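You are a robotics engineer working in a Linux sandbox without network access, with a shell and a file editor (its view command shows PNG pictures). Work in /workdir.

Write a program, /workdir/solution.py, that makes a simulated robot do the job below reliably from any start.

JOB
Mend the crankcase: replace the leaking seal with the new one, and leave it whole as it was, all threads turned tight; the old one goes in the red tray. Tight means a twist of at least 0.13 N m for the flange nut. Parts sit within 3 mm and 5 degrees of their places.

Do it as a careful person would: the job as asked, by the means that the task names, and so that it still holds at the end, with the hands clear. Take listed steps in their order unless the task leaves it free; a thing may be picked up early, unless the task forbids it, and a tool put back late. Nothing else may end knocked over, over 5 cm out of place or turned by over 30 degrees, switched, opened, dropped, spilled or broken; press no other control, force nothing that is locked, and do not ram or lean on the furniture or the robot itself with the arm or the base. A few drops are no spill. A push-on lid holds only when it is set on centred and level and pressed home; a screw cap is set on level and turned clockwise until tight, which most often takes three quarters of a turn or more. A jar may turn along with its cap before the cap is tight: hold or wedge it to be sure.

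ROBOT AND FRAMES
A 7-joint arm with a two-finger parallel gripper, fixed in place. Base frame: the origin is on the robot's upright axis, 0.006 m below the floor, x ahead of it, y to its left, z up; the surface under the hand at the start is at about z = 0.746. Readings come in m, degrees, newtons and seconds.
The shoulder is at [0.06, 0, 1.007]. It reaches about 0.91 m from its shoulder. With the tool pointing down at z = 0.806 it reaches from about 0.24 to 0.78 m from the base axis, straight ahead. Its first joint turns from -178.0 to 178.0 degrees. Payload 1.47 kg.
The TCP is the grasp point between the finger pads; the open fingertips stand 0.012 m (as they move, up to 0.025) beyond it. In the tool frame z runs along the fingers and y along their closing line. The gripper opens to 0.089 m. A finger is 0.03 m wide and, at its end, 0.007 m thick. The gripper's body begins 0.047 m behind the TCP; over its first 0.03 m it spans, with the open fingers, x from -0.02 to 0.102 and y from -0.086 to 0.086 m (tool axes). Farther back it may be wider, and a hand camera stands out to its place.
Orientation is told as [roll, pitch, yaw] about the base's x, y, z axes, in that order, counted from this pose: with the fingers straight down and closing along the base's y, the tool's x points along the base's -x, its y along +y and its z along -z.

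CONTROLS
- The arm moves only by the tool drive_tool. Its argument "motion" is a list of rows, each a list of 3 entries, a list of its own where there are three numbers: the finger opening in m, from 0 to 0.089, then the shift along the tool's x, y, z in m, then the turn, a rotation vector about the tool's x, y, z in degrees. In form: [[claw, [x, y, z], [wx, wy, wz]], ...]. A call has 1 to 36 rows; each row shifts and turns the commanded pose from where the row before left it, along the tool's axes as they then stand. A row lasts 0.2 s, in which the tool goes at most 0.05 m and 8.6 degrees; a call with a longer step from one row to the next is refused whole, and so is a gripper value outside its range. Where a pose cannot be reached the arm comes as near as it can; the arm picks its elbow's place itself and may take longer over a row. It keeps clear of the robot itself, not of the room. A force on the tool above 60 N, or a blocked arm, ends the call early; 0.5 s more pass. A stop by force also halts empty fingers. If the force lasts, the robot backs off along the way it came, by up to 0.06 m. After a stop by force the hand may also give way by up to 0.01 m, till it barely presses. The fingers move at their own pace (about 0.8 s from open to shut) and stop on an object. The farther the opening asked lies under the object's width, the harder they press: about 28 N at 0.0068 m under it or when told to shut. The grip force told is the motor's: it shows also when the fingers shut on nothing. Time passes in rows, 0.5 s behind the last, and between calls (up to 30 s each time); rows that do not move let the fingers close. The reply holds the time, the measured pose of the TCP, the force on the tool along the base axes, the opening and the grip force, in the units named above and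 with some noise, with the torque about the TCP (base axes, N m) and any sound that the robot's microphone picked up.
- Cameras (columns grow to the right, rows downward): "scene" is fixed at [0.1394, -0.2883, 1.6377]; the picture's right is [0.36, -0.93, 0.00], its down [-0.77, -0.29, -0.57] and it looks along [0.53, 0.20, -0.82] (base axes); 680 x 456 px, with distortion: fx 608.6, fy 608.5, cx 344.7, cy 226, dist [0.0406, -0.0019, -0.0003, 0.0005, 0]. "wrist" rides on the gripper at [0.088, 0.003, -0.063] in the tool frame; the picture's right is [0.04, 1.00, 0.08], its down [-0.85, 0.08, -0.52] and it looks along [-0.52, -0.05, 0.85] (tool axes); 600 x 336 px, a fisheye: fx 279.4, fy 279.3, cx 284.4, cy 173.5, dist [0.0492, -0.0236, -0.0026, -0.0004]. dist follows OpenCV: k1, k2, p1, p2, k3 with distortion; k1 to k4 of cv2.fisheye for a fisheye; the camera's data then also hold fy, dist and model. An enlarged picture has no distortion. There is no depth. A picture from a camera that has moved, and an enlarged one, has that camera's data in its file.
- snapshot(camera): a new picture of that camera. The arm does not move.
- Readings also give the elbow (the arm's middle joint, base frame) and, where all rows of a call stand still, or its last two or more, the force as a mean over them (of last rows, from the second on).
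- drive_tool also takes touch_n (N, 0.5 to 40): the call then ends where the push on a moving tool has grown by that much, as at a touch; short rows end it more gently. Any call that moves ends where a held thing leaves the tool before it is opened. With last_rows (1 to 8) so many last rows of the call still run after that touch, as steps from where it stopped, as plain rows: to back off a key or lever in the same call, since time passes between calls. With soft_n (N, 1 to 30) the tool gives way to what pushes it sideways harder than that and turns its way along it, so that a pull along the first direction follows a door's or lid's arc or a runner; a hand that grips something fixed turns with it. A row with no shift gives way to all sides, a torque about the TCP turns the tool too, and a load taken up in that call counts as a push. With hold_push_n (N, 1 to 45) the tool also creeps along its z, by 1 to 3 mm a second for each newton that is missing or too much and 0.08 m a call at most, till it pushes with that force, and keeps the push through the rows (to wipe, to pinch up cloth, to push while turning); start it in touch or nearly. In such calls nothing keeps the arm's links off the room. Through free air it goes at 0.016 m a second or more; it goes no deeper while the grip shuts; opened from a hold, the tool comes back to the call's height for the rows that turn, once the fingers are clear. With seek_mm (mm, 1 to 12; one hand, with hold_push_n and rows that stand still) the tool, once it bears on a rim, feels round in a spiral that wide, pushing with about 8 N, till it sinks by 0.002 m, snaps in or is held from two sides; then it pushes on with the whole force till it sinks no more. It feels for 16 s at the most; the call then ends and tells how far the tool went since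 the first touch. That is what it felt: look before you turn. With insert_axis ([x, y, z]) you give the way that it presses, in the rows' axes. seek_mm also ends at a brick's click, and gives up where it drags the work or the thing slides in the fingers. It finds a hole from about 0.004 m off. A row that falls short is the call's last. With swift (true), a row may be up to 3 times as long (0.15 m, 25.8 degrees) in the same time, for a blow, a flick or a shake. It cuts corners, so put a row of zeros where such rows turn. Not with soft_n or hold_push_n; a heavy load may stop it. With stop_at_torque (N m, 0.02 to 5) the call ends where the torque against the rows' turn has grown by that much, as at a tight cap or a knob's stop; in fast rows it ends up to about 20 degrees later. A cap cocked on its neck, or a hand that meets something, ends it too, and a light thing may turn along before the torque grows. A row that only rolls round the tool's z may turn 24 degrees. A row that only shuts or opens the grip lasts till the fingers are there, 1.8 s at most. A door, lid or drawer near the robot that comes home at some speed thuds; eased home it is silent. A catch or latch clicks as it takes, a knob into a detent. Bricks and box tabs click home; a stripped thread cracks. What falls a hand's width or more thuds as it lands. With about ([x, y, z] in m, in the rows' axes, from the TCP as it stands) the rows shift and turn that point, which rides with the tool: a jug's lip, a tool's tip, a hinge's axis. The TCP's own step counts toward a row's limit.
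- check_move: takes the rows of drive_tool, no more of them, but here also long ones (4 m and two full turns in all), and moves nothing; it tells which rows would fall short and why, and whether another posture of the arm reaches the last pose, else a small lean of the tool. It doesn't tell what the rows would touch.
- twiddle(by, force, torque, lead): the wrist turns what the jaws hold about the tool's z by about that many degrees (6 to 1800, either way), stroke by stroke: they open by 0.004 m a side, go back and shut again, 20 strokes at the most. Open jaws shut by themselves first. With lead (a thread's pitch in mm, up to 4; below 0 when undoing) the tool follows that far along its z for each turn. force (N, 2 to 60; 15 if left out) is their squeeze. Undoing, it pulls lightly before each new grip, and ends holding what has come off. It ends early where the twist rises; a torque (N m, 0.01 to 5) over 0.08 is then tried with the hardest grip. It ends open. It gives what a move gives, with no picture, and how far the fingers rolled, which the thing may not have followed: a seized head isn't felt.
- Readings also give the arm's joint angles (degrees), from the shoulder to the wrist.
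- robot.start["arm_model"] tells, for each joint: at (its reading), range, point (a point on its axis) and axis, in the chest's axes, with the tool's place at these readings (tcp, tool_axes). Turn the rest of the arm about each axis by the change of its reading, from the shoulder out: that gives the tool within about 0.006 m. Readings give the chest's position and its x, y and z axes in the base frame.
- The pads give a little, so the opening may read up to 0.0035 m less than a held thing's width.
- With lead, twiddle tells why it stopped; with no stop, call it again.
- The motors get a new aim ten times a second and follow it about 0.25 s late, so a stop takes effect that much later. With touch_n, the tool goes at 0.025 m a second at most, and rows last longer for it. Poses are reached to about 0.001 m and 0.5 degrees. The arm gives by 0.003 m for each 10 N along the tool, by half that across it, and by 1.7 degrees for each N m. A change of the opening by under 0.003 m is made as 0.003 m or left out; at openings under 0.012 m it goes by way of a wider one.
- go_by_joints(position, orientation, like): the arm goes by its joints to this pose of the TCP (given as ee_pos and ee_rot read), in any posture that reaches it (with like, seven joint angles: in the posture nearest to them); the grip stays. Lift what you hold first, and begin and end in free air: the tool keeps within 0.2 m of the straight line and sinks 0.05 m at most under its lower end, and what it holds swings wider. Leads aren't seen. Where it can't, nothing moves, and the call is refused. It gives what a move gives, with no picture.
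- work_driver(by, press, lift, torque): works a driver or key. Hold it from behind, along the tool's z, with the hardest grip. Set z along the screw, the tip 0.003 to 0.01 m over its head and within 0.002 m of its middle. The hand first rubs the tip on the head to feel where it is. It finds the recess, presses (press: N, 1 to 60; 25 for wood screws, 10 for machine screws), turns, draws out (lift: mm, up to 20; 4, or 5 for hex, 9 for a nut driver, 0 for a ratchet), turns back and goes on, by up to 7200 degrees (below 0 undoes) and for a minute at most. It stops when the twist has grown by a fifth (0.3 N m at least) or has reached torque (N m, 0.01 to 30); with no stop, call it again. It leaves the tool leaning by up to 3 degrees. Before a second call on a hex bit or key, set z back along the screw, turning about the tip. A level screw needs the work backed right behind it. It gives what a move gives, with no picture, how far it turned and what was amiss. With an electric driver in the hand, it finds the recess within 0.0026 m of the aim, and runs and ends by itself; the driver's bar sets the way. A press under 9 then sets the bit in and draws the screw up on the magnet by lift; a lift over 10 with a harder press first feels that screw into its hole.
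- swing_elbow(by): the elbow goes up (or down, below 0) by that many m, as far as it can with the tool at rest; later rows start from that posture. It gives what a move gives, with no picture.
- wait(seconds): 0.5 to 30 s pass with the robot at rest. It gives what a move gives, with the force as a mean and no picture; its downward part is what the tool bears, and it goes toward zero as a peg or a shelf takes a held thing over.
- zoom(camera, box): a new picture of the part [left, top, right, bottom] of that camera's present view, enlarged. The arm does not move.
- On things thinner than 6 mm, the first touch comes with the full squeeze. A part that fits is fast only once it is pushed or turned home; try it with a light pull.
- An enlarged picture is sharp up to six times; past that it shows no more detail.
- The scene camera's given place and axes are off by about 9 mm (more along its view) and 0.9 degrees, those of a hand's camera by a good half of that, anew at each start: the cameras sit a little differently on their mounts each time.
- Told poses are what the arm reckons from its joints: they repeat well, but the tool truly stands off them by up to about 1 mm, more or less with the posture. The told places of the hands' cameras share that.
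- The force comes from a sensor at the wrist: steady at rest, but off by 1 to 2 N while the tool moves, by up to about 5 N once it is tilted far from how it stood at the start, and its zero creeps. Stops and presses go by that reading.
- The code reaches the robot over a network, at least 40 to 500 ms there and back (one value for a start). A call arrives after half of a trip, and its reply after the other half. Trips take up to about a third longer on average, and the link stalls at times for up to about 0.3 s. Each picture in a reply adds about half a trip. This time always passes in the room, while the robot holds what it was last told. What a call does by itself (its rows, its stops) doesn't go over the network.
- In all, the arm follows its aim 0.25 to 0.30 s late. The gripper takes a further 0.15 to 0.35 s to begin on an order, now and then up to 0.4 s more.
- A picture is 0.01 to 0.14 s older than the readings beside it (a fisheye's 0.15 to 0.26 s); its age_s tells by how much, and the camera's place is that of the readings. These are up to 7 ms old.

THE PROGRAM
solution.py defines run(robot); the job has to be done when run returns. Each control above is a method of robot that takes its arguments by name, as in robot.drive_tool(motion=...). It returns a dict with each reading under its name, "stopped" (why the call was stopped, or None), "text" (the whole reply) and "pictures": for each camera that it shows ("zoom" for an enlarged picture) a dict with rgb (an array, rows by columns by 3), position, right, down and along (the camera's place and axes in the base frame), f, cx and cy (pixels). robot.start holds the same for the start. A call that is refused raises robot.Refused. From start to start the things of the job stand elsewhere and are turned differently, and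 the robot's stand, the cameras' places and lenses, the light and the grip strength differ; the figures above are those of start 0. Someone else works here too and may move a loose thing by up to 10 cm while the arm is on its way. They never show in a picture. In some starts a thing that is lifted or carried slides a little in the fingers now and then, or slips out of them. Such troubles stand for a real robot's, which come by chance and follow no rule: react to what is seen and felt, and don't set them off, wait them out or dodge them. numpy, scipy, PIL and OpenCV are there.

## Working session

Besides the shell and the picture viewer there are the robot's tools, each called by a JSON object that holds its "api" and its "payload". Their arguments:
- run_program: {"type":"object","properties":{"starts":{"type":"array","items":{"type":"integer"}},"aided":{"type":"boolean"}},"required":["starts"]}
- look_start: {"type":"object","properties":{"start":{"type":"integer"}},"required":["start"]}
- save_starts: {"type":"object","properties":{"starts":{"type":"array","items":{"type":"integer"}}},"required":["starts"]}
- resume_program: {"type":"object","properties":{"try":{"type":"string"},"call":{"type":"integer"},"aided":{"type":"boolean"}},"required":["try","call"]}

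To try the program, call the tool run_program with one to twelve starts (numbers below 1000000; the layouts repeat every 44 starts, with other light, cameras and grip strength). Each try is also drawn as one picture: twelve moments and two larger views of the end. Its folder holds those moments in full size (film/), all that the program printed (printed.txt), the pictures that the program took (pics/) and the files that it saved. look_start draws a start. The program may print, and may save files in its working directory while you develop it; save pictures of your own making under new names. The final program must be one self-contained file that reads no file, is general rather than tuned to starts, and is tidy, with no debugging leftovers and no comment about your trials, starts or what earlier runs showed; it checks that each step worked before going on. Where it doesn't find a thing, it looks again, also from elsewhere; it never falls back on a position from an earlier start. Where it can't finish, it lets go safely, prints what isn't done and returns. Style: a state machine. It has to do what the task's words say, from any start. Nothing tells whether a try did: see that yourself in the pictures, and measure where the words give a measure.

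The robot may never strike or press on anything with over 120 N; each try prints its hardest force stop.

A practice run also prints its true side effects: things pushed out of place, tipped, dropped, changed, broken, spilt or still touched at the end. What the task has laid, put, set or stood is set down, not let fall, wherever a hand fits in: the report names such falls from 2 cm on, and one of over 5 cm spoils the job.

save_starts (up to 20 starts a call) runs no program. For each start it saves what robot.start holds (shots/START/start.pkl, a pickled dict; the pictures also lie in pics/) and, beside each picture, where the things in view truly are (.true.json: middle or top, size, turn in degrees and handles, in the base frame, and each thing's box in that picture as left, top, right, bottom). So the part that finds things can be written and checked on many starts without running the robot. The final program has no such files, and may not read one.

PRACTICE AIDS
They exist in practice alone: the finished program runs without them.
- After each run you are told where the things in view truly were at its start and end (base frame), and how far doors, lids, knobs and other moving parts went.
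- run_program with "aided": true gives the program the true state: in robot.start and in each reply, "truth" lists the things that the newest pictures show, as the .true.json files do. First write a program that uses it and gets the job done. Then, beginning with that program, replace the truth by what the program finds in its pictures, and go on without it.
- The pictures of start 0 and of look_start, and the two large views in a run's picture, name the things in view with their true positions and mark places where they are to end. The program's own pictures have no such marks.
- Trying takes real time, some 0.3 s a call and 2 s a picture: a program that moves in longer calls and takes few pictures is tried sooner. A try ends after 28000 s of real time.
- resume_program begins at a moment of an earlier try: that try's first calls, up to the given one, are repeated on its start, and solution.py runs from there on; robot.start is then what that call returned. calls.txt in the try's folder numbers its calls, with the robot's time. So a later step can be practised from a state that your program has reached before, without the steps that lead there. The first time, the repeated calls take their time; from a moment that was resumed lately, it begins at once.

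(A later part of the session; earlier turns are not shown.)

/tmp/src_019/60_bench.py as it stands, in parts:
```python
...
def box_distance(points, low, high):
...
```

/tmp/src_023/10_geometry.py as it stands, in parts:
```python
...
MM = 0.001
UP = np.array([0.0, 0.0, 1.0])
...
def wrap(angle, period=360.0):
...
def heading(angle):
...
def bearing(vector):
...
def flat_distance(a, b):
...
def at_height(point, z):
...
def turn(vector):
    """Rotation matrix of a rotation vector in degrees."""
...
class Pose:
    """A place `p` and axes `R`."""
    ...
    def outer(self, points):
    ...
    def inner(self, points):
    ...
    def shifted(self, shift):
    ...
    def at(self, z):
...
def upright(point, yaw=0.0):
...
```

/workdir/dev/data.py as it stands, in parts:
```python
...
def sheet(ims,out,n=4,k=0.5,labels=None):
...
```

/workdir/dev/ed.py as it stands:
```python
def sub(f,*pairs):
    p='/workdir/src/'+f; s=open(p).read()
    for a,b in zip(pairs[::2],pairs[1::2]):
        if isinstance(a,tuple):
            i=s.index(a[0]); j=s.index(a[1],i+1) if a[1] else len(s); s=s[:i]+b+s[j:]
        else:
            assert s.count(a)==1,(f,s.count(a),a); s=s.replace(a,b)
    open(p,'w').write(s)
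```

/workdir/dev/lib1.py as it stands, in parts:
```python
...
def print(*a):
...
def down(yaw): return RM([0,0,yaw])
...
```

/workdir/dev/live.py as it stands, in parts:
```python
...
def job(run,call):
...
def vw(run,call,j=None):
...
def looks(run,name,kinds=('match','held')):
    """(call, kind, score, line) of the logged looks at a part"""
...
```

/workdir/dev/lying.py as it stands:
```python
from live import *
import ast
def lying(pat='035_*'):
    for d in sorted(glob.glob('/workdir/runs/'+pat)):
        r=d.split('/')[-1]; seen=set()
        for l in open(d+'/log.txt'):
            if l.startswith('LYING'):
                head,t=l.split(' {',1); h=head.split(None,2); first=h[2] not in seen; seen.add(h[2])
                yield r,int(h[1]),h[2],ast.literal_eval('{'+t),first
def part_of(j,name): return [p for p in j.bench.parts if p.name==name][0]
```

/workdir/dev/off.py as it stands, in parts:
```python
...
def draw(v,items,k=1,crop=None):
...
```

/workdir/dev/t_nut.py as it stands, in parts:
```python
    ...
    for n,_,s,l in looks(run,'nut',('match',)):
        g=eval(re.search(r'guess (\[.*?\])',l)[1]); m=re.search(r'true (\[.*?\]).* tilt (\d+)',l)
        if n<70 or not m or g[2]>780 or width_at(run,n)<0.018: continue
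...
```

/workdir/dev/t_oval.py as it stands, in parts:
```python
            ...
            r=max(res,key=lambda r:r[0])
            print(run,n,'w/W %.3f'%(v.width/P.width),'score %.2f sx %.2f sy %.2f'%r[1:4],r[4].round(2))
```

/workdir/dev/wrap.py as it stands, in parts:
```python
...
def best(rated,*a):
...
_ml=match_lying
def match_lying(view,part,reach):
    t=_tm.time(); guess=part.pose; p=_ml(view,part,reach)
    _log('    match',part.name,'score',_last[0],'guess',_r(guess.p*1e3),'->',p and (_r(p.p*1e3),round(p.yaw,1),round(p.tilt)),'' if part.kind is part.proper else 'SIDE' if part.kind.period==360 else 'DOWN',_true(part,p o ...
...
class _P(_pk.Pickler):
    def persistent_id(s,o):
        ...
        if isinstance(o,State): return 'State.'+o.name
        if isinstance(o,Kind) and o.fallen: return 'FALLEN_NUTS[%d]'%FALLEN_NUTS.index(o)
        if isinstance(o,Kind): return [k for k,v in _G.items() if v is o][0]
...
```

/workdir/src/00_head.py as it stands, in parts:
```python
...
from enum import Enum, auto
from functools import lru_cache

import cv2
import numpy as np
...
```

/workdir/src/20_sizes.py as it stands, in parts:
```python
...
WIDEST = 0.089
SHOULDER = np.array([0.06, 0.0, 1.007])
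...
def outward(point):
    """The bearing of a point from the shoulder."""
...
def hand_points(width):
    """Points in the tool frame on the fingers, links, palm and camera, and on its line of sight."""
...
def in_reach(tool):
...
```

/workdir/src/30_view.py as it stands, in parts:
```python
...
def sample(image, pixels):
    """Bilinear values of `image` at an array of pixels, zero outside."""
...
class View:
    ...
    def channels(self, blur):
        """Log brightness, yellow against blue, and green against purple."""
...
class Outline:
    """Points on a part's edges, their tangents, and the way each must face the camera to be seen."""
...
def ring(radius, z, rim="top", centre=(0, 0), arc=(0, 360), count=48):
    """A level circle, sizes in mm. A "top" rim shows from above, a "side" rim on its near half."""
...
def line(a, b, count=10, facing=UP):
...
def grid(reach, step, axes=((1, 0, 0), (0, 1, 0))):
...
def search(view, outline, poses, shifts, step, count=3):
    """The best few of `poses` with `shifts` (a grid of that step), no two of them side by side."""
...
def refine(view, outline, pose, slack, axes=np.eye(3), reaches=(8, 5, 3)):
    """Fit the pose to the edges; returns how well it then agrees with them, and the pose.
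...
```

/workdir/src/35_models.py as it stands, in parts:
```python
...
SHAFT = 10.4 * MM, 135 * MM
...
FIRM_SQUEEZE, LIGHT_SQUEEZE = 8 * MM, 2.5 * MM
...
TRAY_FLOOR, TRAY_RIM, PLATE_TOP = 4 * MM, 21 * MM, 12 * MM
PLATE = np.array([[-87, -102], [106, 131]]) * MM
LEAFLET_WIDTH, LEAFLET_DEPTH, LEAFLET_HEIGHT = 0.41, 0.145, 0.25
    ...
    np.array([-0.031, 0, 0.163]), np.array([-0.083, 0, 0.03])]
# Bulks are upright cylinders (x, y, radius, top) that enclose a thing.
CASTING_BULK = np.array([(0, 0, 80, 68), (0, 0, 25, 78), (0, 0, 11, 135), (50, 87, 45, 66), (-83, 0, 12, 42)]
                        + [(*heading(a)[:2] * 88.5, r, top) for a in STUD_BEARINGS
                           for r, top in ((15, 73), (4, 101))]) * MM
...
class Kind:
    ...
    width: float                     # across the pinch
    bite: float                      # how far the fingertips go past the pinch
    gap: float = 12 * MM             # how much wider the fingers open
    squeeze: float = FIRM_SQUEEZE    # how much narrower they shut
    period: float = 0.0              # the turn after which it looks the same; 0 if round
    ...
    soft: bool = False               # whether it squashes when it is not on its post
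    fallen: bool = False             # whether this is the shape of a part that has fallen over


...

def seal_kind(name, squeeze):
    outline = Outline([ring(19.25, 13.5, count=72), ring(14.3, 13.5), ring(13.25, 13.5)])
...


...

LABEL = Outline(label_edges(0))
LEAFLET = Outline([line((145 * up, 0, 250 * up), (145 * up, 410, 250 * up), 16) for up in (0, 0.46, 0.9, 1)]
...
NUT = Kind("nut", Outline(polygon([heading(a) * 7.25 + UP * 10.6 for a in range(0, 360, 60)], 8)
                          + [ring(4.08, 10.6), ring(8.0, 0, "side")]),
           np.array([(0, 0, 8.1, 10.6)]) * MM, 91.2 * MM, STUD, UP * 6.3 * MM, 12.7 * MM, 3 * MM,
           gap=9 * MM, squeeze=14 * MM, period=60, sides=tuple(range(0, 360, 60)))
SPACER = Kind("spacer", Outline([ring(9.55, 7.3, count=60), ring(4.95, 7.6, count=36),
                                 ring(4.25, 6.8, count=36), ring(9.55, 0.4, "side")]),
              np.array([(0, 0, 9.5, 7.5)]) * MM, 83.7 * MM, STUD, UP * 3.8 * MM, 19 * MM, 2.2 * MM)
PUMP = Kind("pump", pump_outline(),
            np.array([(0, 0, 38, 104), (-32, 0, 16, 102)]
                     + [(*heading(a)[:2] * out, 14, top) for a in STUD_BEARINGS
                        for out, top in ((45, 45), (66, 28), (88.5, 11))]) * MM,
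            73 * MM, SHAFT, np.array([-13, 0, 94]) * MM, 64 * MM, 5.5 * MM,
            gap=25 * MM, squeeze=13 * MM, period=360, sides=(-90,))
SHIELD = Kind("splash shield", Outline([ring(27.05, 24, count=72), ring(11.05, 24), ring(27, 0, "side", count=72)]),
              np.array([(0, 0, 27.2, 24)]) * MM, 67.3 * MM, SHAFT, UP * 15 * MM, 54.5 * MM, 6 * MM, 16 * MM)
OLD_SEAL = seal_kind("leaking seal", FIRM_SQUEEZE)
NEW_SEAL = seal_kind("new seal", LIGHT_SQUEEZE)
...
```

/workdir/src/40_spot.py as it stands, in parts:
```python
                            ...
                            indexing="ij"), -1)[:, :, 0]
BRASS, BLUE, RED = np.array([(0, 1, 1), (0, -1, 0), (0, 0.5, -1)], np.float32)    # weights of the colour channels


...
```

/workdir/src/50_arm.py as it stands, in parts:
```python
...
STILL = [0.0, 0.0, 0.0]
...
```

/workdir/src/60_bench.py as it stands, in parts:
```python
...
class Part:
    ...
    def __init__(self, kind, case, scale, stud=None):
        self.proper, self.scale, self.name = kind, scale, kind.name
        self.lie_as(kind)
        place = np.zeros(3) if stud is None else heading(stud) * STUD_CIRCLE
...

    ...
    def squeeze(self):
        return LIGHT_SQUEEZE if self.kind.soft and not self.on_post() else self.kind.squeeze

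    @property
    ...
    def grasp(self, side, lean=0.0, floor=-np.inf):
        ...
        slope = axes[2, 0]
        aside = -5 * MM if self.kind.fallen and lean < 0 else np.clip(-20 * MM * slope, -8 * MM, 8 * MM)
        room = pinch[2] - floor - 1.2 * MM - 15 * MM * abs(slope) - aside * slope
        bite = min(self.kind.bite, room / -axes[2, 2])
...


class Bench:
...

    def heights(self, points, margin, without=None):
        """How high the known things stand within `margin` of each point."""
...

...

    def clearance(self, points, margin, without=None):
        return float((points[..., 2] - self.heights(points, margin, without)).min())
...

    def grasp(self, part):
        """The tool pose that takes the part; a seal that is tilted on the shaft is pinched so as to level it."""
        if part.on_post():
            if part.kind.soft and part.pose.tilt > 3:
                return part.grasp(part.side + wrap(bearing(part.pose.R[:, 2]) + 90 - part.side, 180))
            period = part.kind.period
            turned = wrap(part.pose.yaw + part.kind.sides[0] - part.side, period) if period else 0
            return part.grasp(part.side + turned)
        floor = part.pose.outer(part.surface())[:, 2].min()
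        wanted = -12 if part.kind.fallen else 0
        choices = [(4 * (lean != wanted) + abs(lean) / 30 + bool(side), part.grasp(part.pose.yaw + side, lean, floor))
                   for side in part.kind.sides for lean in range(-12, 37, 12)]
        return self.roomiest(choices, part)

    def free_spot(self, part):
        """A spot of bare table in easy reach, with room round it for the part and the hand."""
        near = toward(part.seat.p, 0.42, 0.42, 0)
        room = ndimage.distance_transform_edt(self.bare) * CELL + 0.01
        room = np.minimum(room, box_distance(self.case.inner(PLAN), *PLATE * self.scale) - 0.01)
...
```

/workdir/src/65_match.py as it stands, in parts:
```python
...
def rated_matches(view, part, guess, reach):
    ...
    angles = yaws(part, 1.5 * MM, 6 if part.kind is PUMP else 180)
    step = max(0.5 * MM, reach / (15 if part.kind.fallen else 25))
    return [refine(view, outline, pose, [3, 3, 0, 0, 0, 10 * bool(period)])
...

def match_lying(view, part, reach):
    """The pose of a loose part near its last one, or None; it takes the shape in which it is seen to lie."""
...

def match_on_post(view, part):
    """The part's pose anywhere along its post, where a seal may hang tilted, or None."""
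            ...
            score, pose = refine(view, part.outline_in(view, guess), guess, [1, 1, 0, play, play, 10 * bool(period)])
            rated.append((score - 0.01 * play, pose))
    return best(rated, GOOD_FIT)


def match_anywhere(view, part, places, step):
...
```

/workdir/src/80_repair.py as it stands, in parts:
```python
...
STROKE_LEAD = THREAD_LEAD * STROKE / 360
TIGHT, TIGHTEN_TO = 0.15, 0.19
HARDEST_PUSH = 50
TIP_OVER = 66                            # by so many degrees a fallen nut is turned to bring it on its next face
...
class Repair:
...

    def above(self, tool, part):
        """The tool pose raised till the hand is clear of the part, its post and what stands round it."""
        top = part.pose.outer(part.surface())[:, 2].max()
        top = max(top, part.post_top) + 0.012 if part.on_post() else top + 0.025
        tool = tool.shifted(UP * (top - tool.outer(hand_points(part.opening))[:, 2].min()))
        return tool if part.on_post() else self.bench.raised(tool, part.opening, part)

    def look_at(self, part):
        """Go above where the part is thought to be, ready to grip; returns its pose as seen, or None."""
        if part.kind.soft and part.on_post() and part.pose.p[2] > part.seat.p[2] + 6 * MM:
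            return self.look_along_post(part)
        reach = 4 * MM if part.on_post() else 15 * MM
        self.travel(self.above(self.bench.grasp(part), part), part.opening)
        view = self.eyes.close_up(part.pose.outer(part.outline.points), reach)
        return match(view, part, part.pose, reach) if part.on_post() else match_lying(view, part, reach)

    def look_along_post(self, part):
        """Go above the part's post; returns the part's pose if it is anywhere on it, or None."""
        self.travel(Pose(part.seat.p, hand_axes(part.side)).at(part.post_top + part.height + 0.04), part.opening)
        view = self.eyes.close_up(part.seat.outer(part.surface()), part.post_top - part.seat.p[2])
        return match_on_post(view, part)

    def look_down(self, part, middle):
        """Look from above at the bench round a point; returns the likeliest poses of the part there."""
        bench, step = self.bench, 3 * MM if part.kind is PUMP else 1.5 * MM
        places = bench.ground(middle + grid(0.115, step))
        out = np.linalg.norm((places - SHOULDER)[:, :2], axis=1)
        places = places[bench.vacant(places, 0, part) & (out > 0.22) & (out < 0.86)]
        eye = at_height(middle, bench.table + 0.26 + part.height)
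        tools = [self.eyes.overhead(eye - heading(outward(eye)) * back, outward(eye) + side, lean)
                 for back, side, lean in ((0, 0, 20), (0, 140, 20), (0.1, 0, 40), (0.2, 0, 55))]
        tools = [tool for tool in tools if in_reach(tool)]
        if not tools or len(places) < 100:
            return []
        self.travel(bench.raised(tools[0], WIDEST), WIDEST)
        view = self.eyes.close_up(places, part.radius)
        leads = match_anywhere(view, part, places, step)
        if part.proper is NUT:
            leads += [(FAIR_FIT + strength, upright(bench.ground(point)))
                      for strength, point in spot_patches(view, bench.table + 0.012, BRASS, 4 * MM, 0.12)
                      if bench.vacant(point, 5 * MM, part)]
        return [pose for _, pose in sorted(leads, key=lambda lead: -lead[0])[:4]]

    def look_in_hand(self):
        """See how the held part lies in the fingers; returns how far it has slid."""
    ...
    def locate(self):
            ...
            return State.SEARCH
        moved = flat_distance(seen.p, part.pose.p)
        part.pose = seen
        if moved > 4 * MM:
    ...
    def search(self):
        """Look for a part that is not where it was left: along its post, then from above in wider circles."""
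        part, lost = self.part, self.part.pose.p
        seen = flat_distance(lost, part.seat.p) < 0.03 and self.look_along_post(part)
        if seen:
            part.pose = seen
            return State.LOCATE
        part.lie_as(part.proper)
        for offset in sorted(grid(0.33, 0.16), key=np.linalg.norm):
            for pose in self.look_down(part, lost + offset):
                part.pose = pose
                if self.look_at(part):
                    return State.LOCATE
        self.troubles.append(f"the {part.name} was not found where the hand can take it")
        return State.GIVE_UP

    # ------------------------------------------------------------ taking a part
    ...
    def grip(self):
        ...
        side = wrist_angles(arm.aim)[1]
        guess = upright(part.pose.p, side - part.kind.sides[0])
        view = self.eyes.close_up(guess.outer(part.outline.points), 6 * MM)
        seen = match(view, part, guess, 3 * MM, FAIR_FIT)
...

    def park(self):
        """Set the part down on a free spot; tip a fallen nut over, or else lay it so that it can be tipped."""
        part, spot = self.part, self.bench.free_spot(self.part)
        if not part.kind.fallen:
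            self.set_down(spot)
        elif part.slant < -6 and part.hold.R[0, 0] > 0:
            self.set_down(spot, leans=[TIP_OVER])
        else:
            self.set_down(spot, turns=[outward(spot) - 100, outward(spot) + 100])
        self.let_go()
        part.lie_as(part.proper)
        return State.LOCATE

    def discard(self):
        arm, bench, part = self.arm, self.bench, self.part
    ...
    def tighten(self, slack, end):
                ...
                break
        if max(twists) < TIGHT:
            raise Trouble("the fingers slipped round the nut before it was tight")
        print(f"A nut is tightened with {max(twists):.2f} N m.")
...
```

View /workdir/view/m.png

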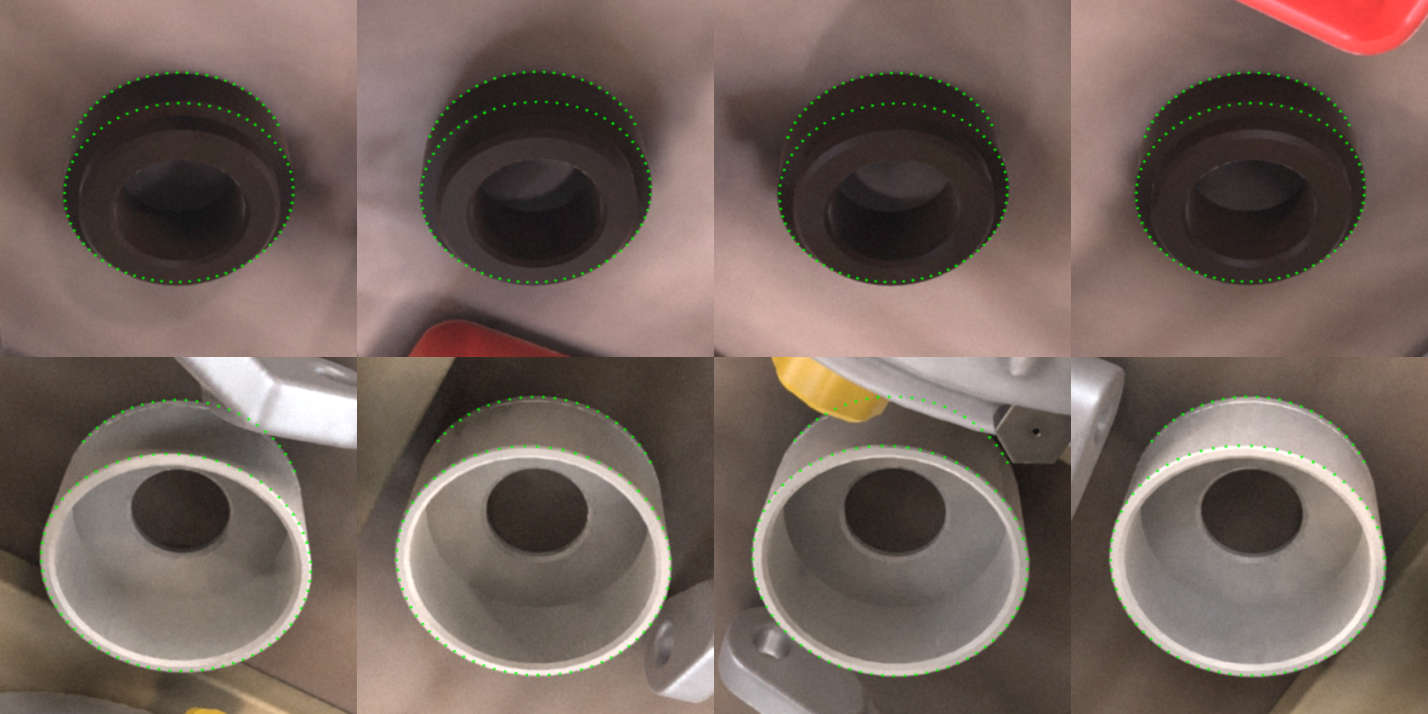

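```bash
cd /workdir && cp -r src dev/src_v1 && python3 - <<'E'
import sys; sys.path.insert(0,'dev')
from ed import sub
sub('35_models.py',
'''    bite: float                      # how far the fingertips go past the pinch
''','''    bite: float                      # how far the fingertips go past the pinch
    tint: np.ndarray                 # how it stands out from the table
''',
'''    fallen: bool = False             # whether this is the shape of a part that has fallen over
''','''    tipping: tuple = ()              # if it has fallen over: the lean to grip it at, and the turn onto its next face
''',
'''# Bulks are upright''','''# Tints are weights of the colour channels.
BRASS, BLUE, RED, PALE = np.array([(0, 1, 1), (0, -1, 0), (0, 0.5, -1), (0.5, -0.5, 0)], np.float32)
# Bulks are upright''',
('def seal_kind','LABEL = Outline'),
'''def seal_kind(name, tint, squeeze):
    outline = Outline([ring(19.25, 13.5, count=72), ring(14.3, 13.5), ring(13.25, 13.5)])
    return Kind(name, outline, np.array([(0, 0, 19.3, 13.5)]) * MM, 73.5 * MM, SHAFT,
                UP * 9.5 * MM, 38.7 * MM, 3.7 * MM, tint, 13 * MM, squeeze, soft=True)


def placed(curves, pose):
    return Outline([(pose.outer(points), along @ pose.R.T, facing @ pose.R.T) for points, along, facing in curves])


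def fallen_nut(rest, top, period, sides):
    """A nut that has come to the pose `rest`; it is pinched across its flange."""
    corners = [heading(angle) * 7.25 for angle in range(30, 391, 60)]
    curves = [ring(8, 0, "bottom"), ring(4.7, 0, "bottom", count=24), ring(8, 0, "side"), ring(8, 1.6, "side"),
              ring(4.08, 10.6, count=24)]
    for a, b in zip(corners, corners[1:]):
        flat = heading(bearing(a + b))
        curves += [line(a + UP * 10.6, b + UP * 10.6, 6, facing) for facing in (flat, UP)]
        curves += [line(corner + UP * 3, corner + UP * 10.6, 6, flat) for corner in (a, b)]
    return replace(NUT, outline=placed(curves, rest), bulk=np.array([(0, 0, 8.1, top)]) * MM, width=16 * MM,
                   pinch=rest.outer(UP * 0.8 * MM), bite=4 * MM, period=period, sides=sides, tipping=(-12, 66))


def fallen_rings(kind, waist, underside, flip=(-24, 90)):
    """A round part on its rim, and upside down. It is widest above `waist`; `underside` lists (radius, z)."""
    radius, height = kind.bulk[0, 2:] / MM
    curves = [(kind.outline.points, kind.outline.tangents, kind.outline.facing)]
    curves += [ring(*edge, "bottom") for edge in underside] + [ring(radius, z, "side") for z in (waist, height - 0.5)]
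    flanks = [line((0, y, waist), (0, y, height), 10, (-1, 0, 0)) for y in (-radius, radius)]
    on_rim = Pose(np.array([-(waist + height) / 2, 0, radius]) * MM, turn([0, 90, 0]))
    discs = np.array([(0, side * (radius - height / 2), height / 2, 2 * radius) for side in (-1, 0, 1)]) * MM
    return [replace(kind, outline=placed(curves + flanks, on_rim), bulk=discs, pinch=UP * radius * MM,
                    period=360, sides=(0, 180), tipping=(-12, 66)),
            replace(kind, outline=placed(curves, Pose(UP * height * MM, turn([0, 180, 0]))),
                    pinch=kind.pinch - UP * waist * MM, tipping=flip)]


''',
'''UP * 6.3 * MM, 12.7 * MM, 3 * MM,
''','''UP * 6.3 * MM, 12.7 * MM, 3 * MM, BRASS,
''',
'''19 * MM, 2.2 * MM)''','''19 * MM, 2.2 * MM, PALE)''',
'''64 * MM, 5.5 * MM,
''','''64 * MM, 5.5 * MM, PALE,
''',
'''SHAFT, UP * 15 * MM, 54.5 * MM, 6 * MM, 16 * MM)''','''SHAFT, UP * 15 * MM, 54.5 * MM, 6 * MM, PALE, 16 * MM)''',
('OLD_SEAL = seal_kind',None),
'''OLD_SEAL = seal_kind("leaking seal", -PALE + BLUE, FIRM_SQUEEZE)
NEW_SEAL = seal_kind("new seal", BLUE, LIGHT_SQUEEZE)
SEAL_UNDERSIDE = [(19.25, 4), (16, 0), (10.7, 0)]
FALLEN = {NUT: [fallen_nut(Pose(np.array([-5, 0, 8]) * MM, turn([0, tilt, 0]) @ turn(UP * roll)), 16, 360, (0, 180))
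                for tilt, roll in ((102, 0), (97, 15), (93, 30), (97, 45))]
          + [fallen_nut(Pose(UP * 10.6 * MM, turn([0, 180, 0])), 10.6, 60, NUT.sides)],
          SPACER: fallen_rings(SPACER, 0.4, [(9.55, 0.2), (4.95, 0), (4.25, 0.7)])[:1],
          PUMP: [],
          SHIELD: fallen_rings(SHIELD, 0, [(27.25, 0), (24.4, 0), (11.15, 21.5)]),
          OLD_SEAL: fallen_rings(OLD_SEAL, 4, SEAL_UNDERSIDE, flip=()),
          NEW_SEAL: fallen_rings(NEW_SEAL, 4, SEAL_UNDERSIDE)}

''')
sub('35_models.py','BRASS, BLUE, RED, PALE = np.array([(0, 1, 1), (0, -1, 0), (0, 0.5, -1), (0.5, -0.5, 0)], np.float32)',
'BRASS, BLUE, RED, PALE, DARK = np.array([(0, 1, 1), (0, -1, 0), (0, 0.5, -1), (1, -1, 0), (-1, 0, 0)], np.float32)','-PALE + BLUE','DARK')
sub('40_spot.py','''BRASS, BLUE, RED = np.array([(0, 1, 1), (0, -1, 0), (0, 0.5, -1)], np.float32)    # weights of the colour channels
''','')
sub('60_bench.py',
'''        self.proper, self.scale, self.name = kind, scale, kind.name
''','''        self.proper, self.shapes, self.scale, self.name = kind, [kind] + FALLEN[kind], scale, kind.name
        self.tallest = max(shape.bulk[:, 3].max() for shape in self.shapes) * scale
''',
'''        return LIGHT_SQUEEZE if self.kind.soft and not self.on_post() else self.kind.squeeze
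''','''        loose = np.linalg.norm(self.pose.p - self.seat.p) > 8 * MM
        return LIGHT_SQUEEZE if self.kind.soft and loose else self.kind.squeeze
''',
'''        aside = -5 * MM if self.kind.fallen and lean < 0 else np.clip(-20 * MM * slope, -8 * MM, 8 * MM)
''','''        aside = np.clip(-20 * MM * slope, -8 * MM, 8 * MM)
        if self.kind.tipping and lean < 0 and self.radius < 15 * MM:
            aside = -5 * MM
''',
('    def heights(self','    def clearance'),
'''    def bulk_heights(self, points, margin, without):
        """How high the leaflet, the casting and the parts stand within `margin` of each point; 0 if none does."""
        tops = np.zeros(points.shape[:-1])
        if self.leaflet:
            local = self.leaflet.inner(points)
            slope = np.clip((local[..., 0] + 2 * margin) / LEAFLET_DEPTH, 0, 1) * LEAFLET_HEIGHT
            near = box_distance(local, np.zeros(2), np.array([2 * LEAFLET_DEPTH, LEAFLET_WIDTH])) < 2 * margin
            tops = (self.table + slope) * near
        bulks = [(self.case, CASTING_BULK * self.scale)] + [(part.pose, part.bulk) for part in self.standing(without)]
        for pose, bulk in bulks:
            for x, y, radius, top in bulk:
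                ends = pose.outer([[x, y, 0], [x, y, top]])
                tilted = np.sin(np.radians(pose.tilt))
                near = np.linalg.norm((points - ends.mean(0))[..., :2], axis=-1) < radius + margin + tilted * top / 2
                tops = np.maximum(tops, near * (ends[:, 2].max() + tilted * radius))
        return tops

    def heights(self, points, margin, without=None):
        """How high all known things stand within `margin` of each point."""
        tops = PLATE_TOP * self.scale * (box_distance(self.case.inner(points), *PLATE * self.scale) < margin)
        if self.tray:
            outside = box_distance(self.tray.inner(points), -self.tray_size / 2, self.tray_size / 2)
            tops = np.maximum(tops, TRAY_RIM * (abs(outside + 2 * MM) < margin + 2 * MM))
        return np.maximum(self.table + tops, self.bulk_heights(points, margin, without))

    def vacant(self, points, margin, without):
        """Which points are within the arm's range and not taken up by anything else."""
        out = np.linalg.norm((points - SHOULDER)[..., :2], axis=-1)
        return (out > 0.22) & (out < 0.86) & (self.bulk_heights(points, margin, without) == 0)

''',
('    def grasp(self, part):','    def free_spot'),
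'''    def grasp(self, part):
        """The tool pose that takes the part; a seal that is a little tilted on the shaft is pinched level."""
        if part.on_post() and part.pose.tilt < 14:
            if part.kind.soft and part.pose.tilt > 3:
                return part.grasp(part.side + wrap(bearing(part.pose.R[:, 2]) + 90 - part.side, 180))
            period = part.kind.period
            turned = wrap(part.pose.yaw + part.kind.sides[0] - part.side, period) if period else 0
            return part.grasp(part.side + turned)
        floor = part.pose.outer(part.surface())[:, 2].min()
        wanted, choices = part.kind.tipping[0] if part.kind.tipping else 0, []
        for side, lean in product(part.kind.sides, range(min(wanted, -12), 37, 12)):
            tool = part.grasp(part.pose.yaw + side, lean, floor)
            slant, skew = np.degrees(np.arcsin(part.pose.R[:, 2] @ tool.R[:, :2]))
            cost = 4 * (abs(slant - wanted) > 6) + abs(slant) / 30 + abs(skew) / 2 + 2 * max(0, -25 - slant)
            choices.append((cost + bool(side), tool))
        return self.roomiest(choices, part)

''')
sub('00_head.py','from functools import lru_cache\n','from functools import lru_cache\nfrom itertools import product\n')
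sub('65_match.py',
'reach / (15 if part.kind.fallen else 25)','reach / (15 if part.kind.tipping else 25)',
('def match_lying','def match_on_post'),
'''def rated_leaning(view, part, guess, reach):
    """Scores and poses of a round part that leans or lies on something, a little higher than the guess."""
    if part.kind.period:
        return []
    outline, rated = part.outline_in(view, guess), []
    for rise in (0, 10 * MM):
        guesses = [Pose(guess.p + UP * (rise + part.radius * np.sin(np.radians(np.linalg.norm(tilt)))),
                        turn(tilt) @ guess.R) for tilt in grid(40, 12)]
        rated += [refine(view, outline, pose, [3, 3, 3, 6, 6, 0])
                  for pose in search(view, outline, guesses, grid(reach, MM), MM)]
    return [(score - 0.1, pose) for score, pose in rated]


def match_lying(view, part, guess, reach):
    """The pose of a loose part near a guess on the ground, or None; it takes the shape in which it is seen."""
    rated = []
    for rate, shape in product((rated_matches, rated_leaning), part.shapes):
        part.lie_as(shape)
        rated += [(score, (shape, pose)) for score, pose in rate(view, part, guess, reach)]
        if best(rated, SURE_FIT):
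            break
    shape, pose = best(rated, GOOD_FIT) or (part.proper, None)
    part.lie_as(shape)
    return pose


''',
'''            rated.append((score - 0.01 * play, pose))
''','''            rated.append((score - 0.01 * play, pose))
    if part.kind.soft and not best(rated, SURE_FIT):
        rated += rated_leaning(view, part, part.seat.at(part.post_top - 0.02), 6 * MM)
''')
E
cd dev && cat > t_lying.py <<'E'
from lying import *
import time
_b=off.best; last=[0]
def b(rated,*a):
    rated=list(rated); last[0]=max([r[0] for r in rated],default=0); return _b(rated,*a)
off.best=b
ims=[];lb=[]
items=[x for p in ('028_*','035_*') for x in lying(p) if x[2] not in('pump','nut')]
items+=[('030_start106',230,'splash shield',dict(centre=[.427,.201,.75],tilt=168),False),('030_start113',271,'splash shield',dict(centre=[.561,.072,.765],tilt=164),False)]
for r,n,name,t,first in items:
    if first!=(sys.argv[1]=='far'): continue
    j=job(r,n); v=vw(r,n,j); B=j.bench; part=part_of(j,name); part=Part(part.kind if not hasattr(part,'proper') else part.proper,B.case,B.scale)
    g=upright(B.ground(np.array(t['centre'])+[.004,-.003,0])); t0=time.time()
    p=match_lying(v,part,g,0.015); k=part.shapes.index(part.kind)
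    c=p and p.outer(UP*part.height/2)
    print(r[-3:],n,name[:5],'true',t['tilt'],'score %.2f'%last[0],p and ('USD'[k],round([p.tilt,90,180-p.tilt][k]),np.round((c-t['centre'])*1e3).astype(int).tolist()),'%.0fs'%(time.time()-t0))
    ims.append(draw(v,[(part.outline,p or g)],1,200 if first else 420)); lb.append(f'{r[-3:]} {n}')
sheet(ims,'/workdir/view/m.png',8,1 if sys.argv[1]=='far' else 0.42,lb)
E
sed -i "s/return 'FALLEN_NUTS\[%d\]'%FALLEN_NUTS.index(o)/return [f'FALLEN[{k}][{FALLEN[v].index(o)}]' for k,v in _G.items() if isinstance(v,Kind) and o in FALLEN.get(v,())][0]/; s/isinstance(o,Kind) and o.fallen/isinstance(o,Kind) and o not in FALLEN/; s/def match_lying(view,part,reach):/def match_lying(view,part,guess,reach):/; s/ guess=part.pose; p=_ml(view,part,reach)/ p=_ml(view,part,guess,reach)/" wrap.py; echo "FALLEN_NUTS=FALLEN[NUT]" >> off.py; timeout 570 python3 t_lying.py near
```

```text
t83 314 leaki true 155 score 0.68 ('D', 153, [1, 1, 1]) 15s
t83 316 leaki true 155 score 0.54 None 14s
t85 312 leaki true 161 score 0.61 ('D', 161, [0, 0, 1]) 14s
t85 314 leaki true 161 score 0.56 ('D', 162, [-1, 0, 0]) 14s
137 249 leaki true 44 score 0.84 ('U', 43, [0, -3, 1]) 10s
137 253 leaki true 44 score 0.72 ('U', 44, [1, -1, -1]) 14s
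137 257 leaki true 44 score 0.51 None 14s
137 261 leaki true 44 score 0.71 ('U', 42, [1, -2, -1]) 14s
137 289 new s true 27 score 0.88 ('U', 26, [0, -3, 1]) 8s
137 293 new s true 27 score 0.79 ('U', 27, [3, -3, 3]) 8s
137 297 new s true 27 score 0.83 ('U', 27, [1, 0, 2]) 8s
137 301 new s true 27 score 0.87 ('U', 26, [-1, -1, 2]) 9s
138 278 leaki true 146 score 0.53 None 13s
138 282 leaki true 146 score 0.69 ('D', 147, [1, -2, 0]) 13s
138 286 leaki true 146 score 0.69 ('D', 147, [1, -1, 0]) 13s
138 290 leaki true 146 score 0.44 None 13s
139 241 splas true 180 score 0.89 ('D', 180, [0, 0, 1]) 7s
139 245 splas true 180 score 0.93 ('D', 180, [0, 0, 1]) 6s
139 249 splas true 180 score 0.88 ('D', 180, [1, 0, 1]) 6s
139 253 splas true 180 score 0.86 ('D', 180, [0, 1, 1]) 7s
142 236 splas true 90 score 0.80 ('S', 90, [0, -1, 1]) 6s
142 240 splas true 90 score 0.51 None 14s
142 244 splas true 90 score 0.68 ('S', 90, [1, 0, 1]) 14s
142 248 splas true 90 score 0.73 ('S', 90, [0, 0, 1]) 14s
142 271 leaki true 180 score 0.65 ('D', 180, [0, -1, 0]) 13s
142 275 leaki true 180 score 0.61 ('D', 180, [2, -1, 0]) 12s
142 279 leaki true 180 score 0.58 ('D', 180, [1, 0, 0]) 12s
142 283 leaki true 180 score 0.65 ('D', 180, [0, 0, 0]) 12s
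143 223 splas true 55 score 0.29 None 14s
143 227 splas true 55 score 0.23 None 13s
143 231 splas true 55 score 0.25 None 15s
143 235 splas true 55 score 0.38 None 15s
143 258 leaki true 28 score 0.79 ('U', 27, [-1, -2, 1]) 9s
143 262 leaki true 28 score 0.88 ('U', 27, [1, -1, 1]) 9s
143 266 leaki true 28 score 0.70 ('U', 32, [0, -1, 1]) 14s
143 270 leaki true 28 score 0.41 None 14s
146 266 splas true 180 score 0.91 ('D', 180, [0, 0, -1]) 7s
146 270 splas true 180 score 0.94 ('D', 180, [0, 0, -1]) 7s
146 274 splas true 180 score 0.89 ('D', 180, [0, 1, -1]) 6s
146 278 splas true 180 score 0.94 ('D', 180, [0, 1, -1]) 6s
146 348 new s true 8 score 0.81 ('U', 0, [1, 1, -3]) 0s
146 352 new s true 8 score 0.80 ('U', 0, [-3, 2, -3]) 0s
146 356 new s true 8 score 0.86 ('U', 8, [0, 2, 0]) 9s
146 360 new s true 8 score 0.86 ('U', 8, [-2, 1, 1]) 9s
106 230 splas true 168 score 0.65 ('D', 168, [0, 0, 0]) 15s
113 271 splas true 164 score 0.71 ('D', 169, [-1, -1, 0]) 14s
```

```bash
cd /workdir && grep -n "fallen\|vacant\|match_lying" src/80_repair.py; cd dev && cat > t_leads.py <<'E'
from lying import *
import time
_b=off.best; last=[0]
def b(rated,*a):
    rated=list(rated); last[0]=max([r[0] for r in rated],default=0); return _b(rated,*a)
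off.best=b
items=[x for p in ('028_*','035_*') for x in lying(p) if x[2]!='pump' and x[4]]
items+=[('030_start106',228,'splash shield',dict(centre=[.427,.201,.75],tilt=168),1),('030_start113',269,'splash shield',dict(centre=[.561,.072,.765],tilt=164),1)]
for r,n,name,t,first in items:
    j=job(r,n); v=vw(r,n,j); B=j.bench; c=np.array(t['centre'])
    old=min([p for p in B.parts if p.name==name],key=lambda p:flat_distance(p.pose.p,c)) if name!='nut' else j.part
    part=Part(getattr(old,'proper',old.kind),B.case,B.scale)
    places=B.ground(c+grid(0.115,0.0015)); places=places[B.vacant(places,0,old)]
    L=sorted(match_anywhere(v,part,places,0.0015),key=lambda x:-x[0])
    P=[(s,p) for s,p in spot_patches(v,B.table+part.height,part.kind.tint,part.radius/2,0.12) if B.vacant(p,0.005,old) and flat_distance(p,c)<0.13]
    f=lambda s,p:'%.2f%s'%(s,'*%d'%(flat_distance(p,c)*1e3) if flat_distance(p,c)<0.02 else '')
    hit=[p for s,p in P if flat_distance(p,c)<0.02]
    q=hit and match_lying(v,part,upright(B.ground(hit[0])),0.012)
    print(r[-3:],name[:5],t['tilt'],'outline',[f(s,p.p) for s,p in L[:4]],'patch',[f(s,p) for s,p in P],'verify %.2f'%last[0] if hit else '',q and ('USD'+'x'*3)[part.shapes.index(part.kind)],q and round(q.tilt))
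E
timeout 570 python3 t_leads.py
```

```text
8:TIP_OVER = 66                            # by so many degrees a fallen nut is turned to bring it on its next face
194:        return match(view, part, part.pose, reach) if part.on_post() else match_lying(view, part, reach)
207:        places = places[bench.vacant(places, 0, part) & (out > 0.22) & (out < 0.86)]
220:                      if bench.vacant(point, 5 * MM, part)]
280:        if self.goal is State.PARK and not part.on_post() and not part.kind.fallen:
370:        awry = part.kind.fallen or abs(part.slant) > 2
402:        """Set the part down on a free spot; tip a fallen nut over, or else lay it so that it can be tipped."""
404:        if not part.kind.fallen:
t79 nut 93 outline ['0.77', '0.54'] patch []  [] []
t83 nut 103 outline [] patch ['0.65*2'] verify 0.83 S 0
t83 leaki 155 outline ['0.67*0'] patch ['0.68*0', '0.22', '0.14'] verify 0.69 D 0
t85 nut 101 outline ['0.57'] patch ['0.42*2', '0.19'] verify 0.54 None None
t85 leaki 161 outline ['0.69*0'] patch ['0.85*3', '0.26', '0.19', '0.14'] verify 0.73 D 0
137 leaki 44 outline ['0.76*2'] patch ['0.62*5', '0.16', '0.14'] verify 0.79 U 50
137 new s 27 outline ['0.95*1'] patch ['0.60*1'] verify 0.96 U 0
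138 leaki 146 outline ['0.73*0'] patch ['0.80*6', '0.39', '0.33', '0.31'] verify 0.75 D 0
139 splas 180 outline ['0.97*1'] patch []  [] []
139 leaki 156 outline ['0.70*2'] patch ['0.81*1', '0.28', '0.26'] verify 0.75 D 0
141 splas 90 outline [] patch ['0.50*7'] verify 0.93 S 0
142 splas 90 outline [] patch ['0.51', '0.37*2'] verify 0.92 S 0
142 leaki 180 outline ['0.70*5'] patch ['0.68*1'] verify 0.81 D 0
143 splas 55 outline [] patch []  [] []
143 leaki 28 outline ['0.89*2', '0.56'] patch ['0.49*3'] verify 0.88 U 0
146 splas 180 outline ['0.97*0'] patch ['0.14*9'] verify 0.97 U 0
146 new s 8 outline ['0.97*0'] patch ['0.33*6'] verify 0.97 U 0
147 leaki 90 outline [] patch ['0.44*3', '0.23', '0.18'] verify 0.53 None None
106 splas 168 outline ['0.74*4'] patch ['0.27', '0.18']  [] []
113 splas 164 outline ['0.96*1'] patch ['0.29', '0.24*18', '0.23'] verify 0.84 U 0
```

```bash
cd /workdir && python3 - <<'E'
import sys; sys.path.insert(0,'dev')
from ed import sub
sub('65_match.py','def match_lying(view, part, guess, reach):','def match_lying(view, part, guess, reach, least=GOOD_FIT):',
'best(rated, GOOD_FIT) or (part.proper, None)','best(rated, least) or (part.proper, None)')
sub('80_repair.py',
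'''TIGHT, TIGHTEN_TO = 0.15, 0.19
''','''TIGHT, WELL_TIGHT, TIGHTEN_TO = 0.15, 0.17, 0.19
''',
'''TIP_OVER = 66                            # by so many degrees a fallen nut is turned to bring it on its next face
''','',
('    def above(self','    def look_along_post'),
'''    def above(self, tool, part):
        """The tool pose raised till the hand is clear of the part on any face, its post and what stands round it."""
        zs = part.pose.outer(part.surface())[:, 2]
        top = max(zs.max() + 0.025, zs.min() + part.tallest + 0.008)
        if part.on_post():
            top = max(zs.max(), part.post_top) + 0.012
        tool = tool.shifted(UP * (top - tool.outer(hand_points(part.opening))[:, 2].min()))
        return tool if part.on_post() else self.bench.raised(tool, part.opening, part)

    def look_at(self, part):
        """Go above where the part is thought to be, ready to grip; returns its pose as seen, or None."""
        if part.kind.soft and part.on_post() and part.pose.p[2] > part.seat.p[2] + 6 * MM:
            return self.look_along_post(part)
        reach = 4 * MM if part.on_post() else 15 * MM
        self.travel(self.above(self.bench.grasp(part), part), part.opening)
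        view = self.eyes.close_up(part.pose.outer(part.outline.points), reach)
        if part.on_post():
            return match(view, part, part.pose, reach)
        return match_lying(view, part, upright(self.bench.ground(part.lowest()), part.pose.yaw), reach)

''',
('    def look_down(self','    def look_in_hand'),
'''    def look_down(self, part, middle):
        """Look from above at the bench round a point; yields likely poses of the part, each in its shape."""
        bench, step = self.bench, 3 * MM if part.proper is PUMP else 1.5 * MM
        part.lie_as(part.proper)
        places = bench.ground(middle + grid(0.115, step))
        places = places[bench.vacant(places, 0, part)]
        eye = at_height(middle, bench.table + 0.26 + part.height)
        tools = [self.eyes.overhead(eye - heading(outward(eye)) * back, outward(eye) + side, lean)
                 for back, side, lean in ((0, 0, 20), (0, 140, 20), (0.1, 0, 40), (0.2, 0, 55))]
        tools = [tool for tool in tools if in_reach(tool)]
        if not tools or len(places) < 100:
            return
        self.travel(bench.raised(tools[0], WIDEST), WIDEST)
        view = self.eyes.close_up(places, part.radius)
        patches = spot_patches(view, bench.table + part.height, part.kind.tint, part.radius / 2, 0.2)
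        for score, pose in sorted(match_anywhere(view, part, places, step), key=lambda lead: -lead[0])[:3]:
            yield from turned(pose, (0, 120, -120) if score > 0.65 and not part.proper.period else (0,))
        for _, point in patches if part.proper is not PUMP else []:
            if bench.vacant(point, 5 * MM, part) and flat_distance(point, middle) < 0.13:
                yield from filter(None, [match_lying(view, part, upright(bench.ground(point)), 0.012, FAIR_FIT)])

''',
'''        moved = flat_distance(seen.p, part.pose.p)
''','''        moved = flat_distance(seen.p, part.pose.p) + 0.02 * np.linalg.norm(seen.R[:, 2] - part.pose.R[:, 2])
''',
'not part.on_post() and not part.kind.fallen:','not part.on_post() and not part.kind.tipping:',
'''        part.lie_as(part.proper)
        for offset in sorted(grid(0.33, 0.16), key=np.linalg.norm):
            for pose in self.look_down(part, lost + offset):
                part.pose = pose
                if self.look_at(part):
                    return State.LOCATE
''','''        for offset in sorted(grid(0.33, 0.16), key=np.linalg.norm):
            for lead in self.look_down(part, lost + offset):
                part.pose = lead
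                seen = self.look_at(part)
                if seen:
                    part.pose = seen
                    return State.LOCATE
''',
'''        guess = upright(part.pose.p, side - part.kind.sides[0])
''','''        swing = np.degrees(np.arcsin(part.pose.R[:, 2] @ heading(side)))
        guess = upright(part.pose.p, side) @ Pose(STILL, turn([0, swing, 0]) @ turn(-UP * part.kind.sides[0]))
''',
'''        awry = part.kind.fallen or abs(part.slant) > 2
        return State.PARK if awry and self.goal is State.FIT else self.goal
''','''        awry = self.goal is State.FIT and (abs(part.slant) > 2 or part.pose.tilt > 3)
        return State.PARK if awry or part.kind.tipping else self.goal
''',
('    def park(self','    def discard'),
'''    def park(self):
        """Set the part down on a free spot; tip a fallen one over, or else lay it so that it can be tipped."""
        part, spot = self.part, self.bench.free_spot(self.part)
        if not part.kind.tipping:
            self.set_down(spot)
        elif part.slant < part.kind.tipping[0] + 6 and part.hold.R[0, 0] > 0:
            self.set_down(spot, leans=part.kind.tipping[1:])
        else:
            self.set_down(spot, turns=[outward(spot) - 100, outward(spot) + 100])
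        self.let_go()
        part.lie_as(part.proper)
        return State.LOCATE

''',
'''        if max(twists) < TIGHT:
''','''        if max(twists) < (WELL_TIGHT if len(self.troubles) < 3 else TIGHT):
''')
E
grep -n "lowest()" src/*.py; sed -i 's/def match_lying(view,part,guess,reach):/def match_lying(view,part,guess,reach,*a):/; s/p=_ml(view,part,guess,reach)/p=_ml(view,part,guess,reach,*a)/' dev/wrap.py
```

```text
src/80_repair.py:197:        return match_lying(view, part, upright(self.bench.ground(part.lowest()), part.pose.yaw), reach)
```

```bash
cd /workdir && python3 - <<'E'
import sys; sys.path.insert(0,'dev')
from ed import sub
sub('80_repair.py','self.bench.ground(part.lowest())','self.bench.ground(part.pose.p)',
'''        part.lie_as(part.proper)
        places = bench.ground''','''        places = bench.ground''',
'''        part, lost = self.part, self.part.pose.p
''','''        part, lost = self.part, self.part.pose.p
        part.lie_as(part.proper)
''')
E
cd dev && cat > t_false.py <<'E'
"""scores of wrong kinds on close views of other parts / empty places"""
from lying import *
import random
random.seed(int(sys.argv[1]))
_b=off.best; last=[0]
def b(rated,*a):
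    rated=list(rated); last[0]=max([r[0] for r in rated],default=0); return _b(rated,*a)
off.best=b
runs=[d.split('/')[-1] for d in glob.glob('/workdir/runs/029_*')+glob.glob('/workdir/runs/033_*')]
names={'nut':NUT,'spacer':SPACER,'splash shield':SHIELD,'new seal':NEW_SEAL,'pump':PUMP}
pairs=[('nut',SPACER)]*4+[('spacer',NUT),('spacer',NEW_SEAL),('nut',NEW_SEAL),('splash shield',NEW_SEAL),('splash shield',NEW_SEAL),('new seal',SHIELD),('new seal',SPACER),('new seal',SPACER),('splash shield',SPACER),('splash shield',SPACER),('spacer',SHIELD)]
for name,kind in pairs:
    r=random.choice(runs)
    L=[(n,l) for n,k,s,l in looks(r,name,('match',)) if s>0.85]
    random.shuffle(L)
    for n,l in L:
        g=np.array(eval(re.search(r'guess (\[.*?\])',l).group(1)))/1e3; j=job(r,n)
        if j.bench and g[2]<j.bench.table+0.003 and j.state.name=='LOCATE': break
    v=vw(r,n,j); part=Part(kind,j.bench.case,j.bench.scale)
    p=match_lying(v,part,upright(g),0.015)
    print(r[-3:],n,'shows',name,'as',kind.name,'%.2f'%last[0],p and (part.shapes.index(part.kind),round(p.tilt)),flush=True)
k=0
for r in random.sample(runs,len(runs)):
    for name in ('nut','spacer','splash shield','new seal'):
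        for n,_,s,l in looks(r,name,('match',)):
            if s<0.2 and k<6:
                k+=1; g=np.array(eval(re.search(r'guess (\[.*?\])',l).group(1)))/1e3; j=job(r,n); v=vw(r,n,j)
                kind=random.choice([SPACER,SHIELD,NEW_SEAL]); part=Part(kind,j.bench.case,j.bench.scale)
                p=match_lying(v,part,upright(g),0.015); print(r[-3:],n,'empty as',kind.name,'%.2f'%last[0],flush=True)
E
(timeout 560 python3 t_false.py 1 > /tmp/f1.txt &  timeout 560 python3 t_false.py 2 > /tmp/f2.txt; wait); sort -k3 /tmp/f1.txt /tmp/f2.txt
```

```text
101 286 empty as new seal 0.02
121 169 empty as new seal 0.03
115 401 empty as new seal 0.04
122 210 empty as new seal 0.22
115 92 empty as splash shield 0.15
t82 323 empty as splash shield 0.21
t93 249 shows new seal as spacer 0.36 None
t92 252 shows new seal as spacer 0.67 (0, 42)
t93 249 shows new seal as splash shield 0.34 None
103 87 shows nut as new seal 0.17 None
t97 79 shows nut as spacer 0.32 None
103 87 shows nut as spacer 0.40 None
120 167 shows nut as spacer 0.41 None
100 547 shows nut as spacer 0.43 None
t74 445 shows nut as spacer 0.45 None
t92 185 shows spacer as new seal 0.15 None
t92 324 shows spacer as nut 0.42 None
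119 399 shows spacer as splash shield 0.23 None
t94 221 shows splash shield as new seal 0.40 None
101 290 shows splash shield as new seal 0.43 None
102 222 shows splash shield as spacer 0.00 None
119 277 shows splash shield as spacer 0.34 NoneTraceback (most recent call last):
  File "/workdir/dev/t_false.py", line 19, in <module>
    v=vw(r,n,j); part=Part(kind,j.bench.case,j.bench.scale)
                                ^^^^^^^^^^^^
AttributeError: 'NoneType' object has no attribute 'case'
```

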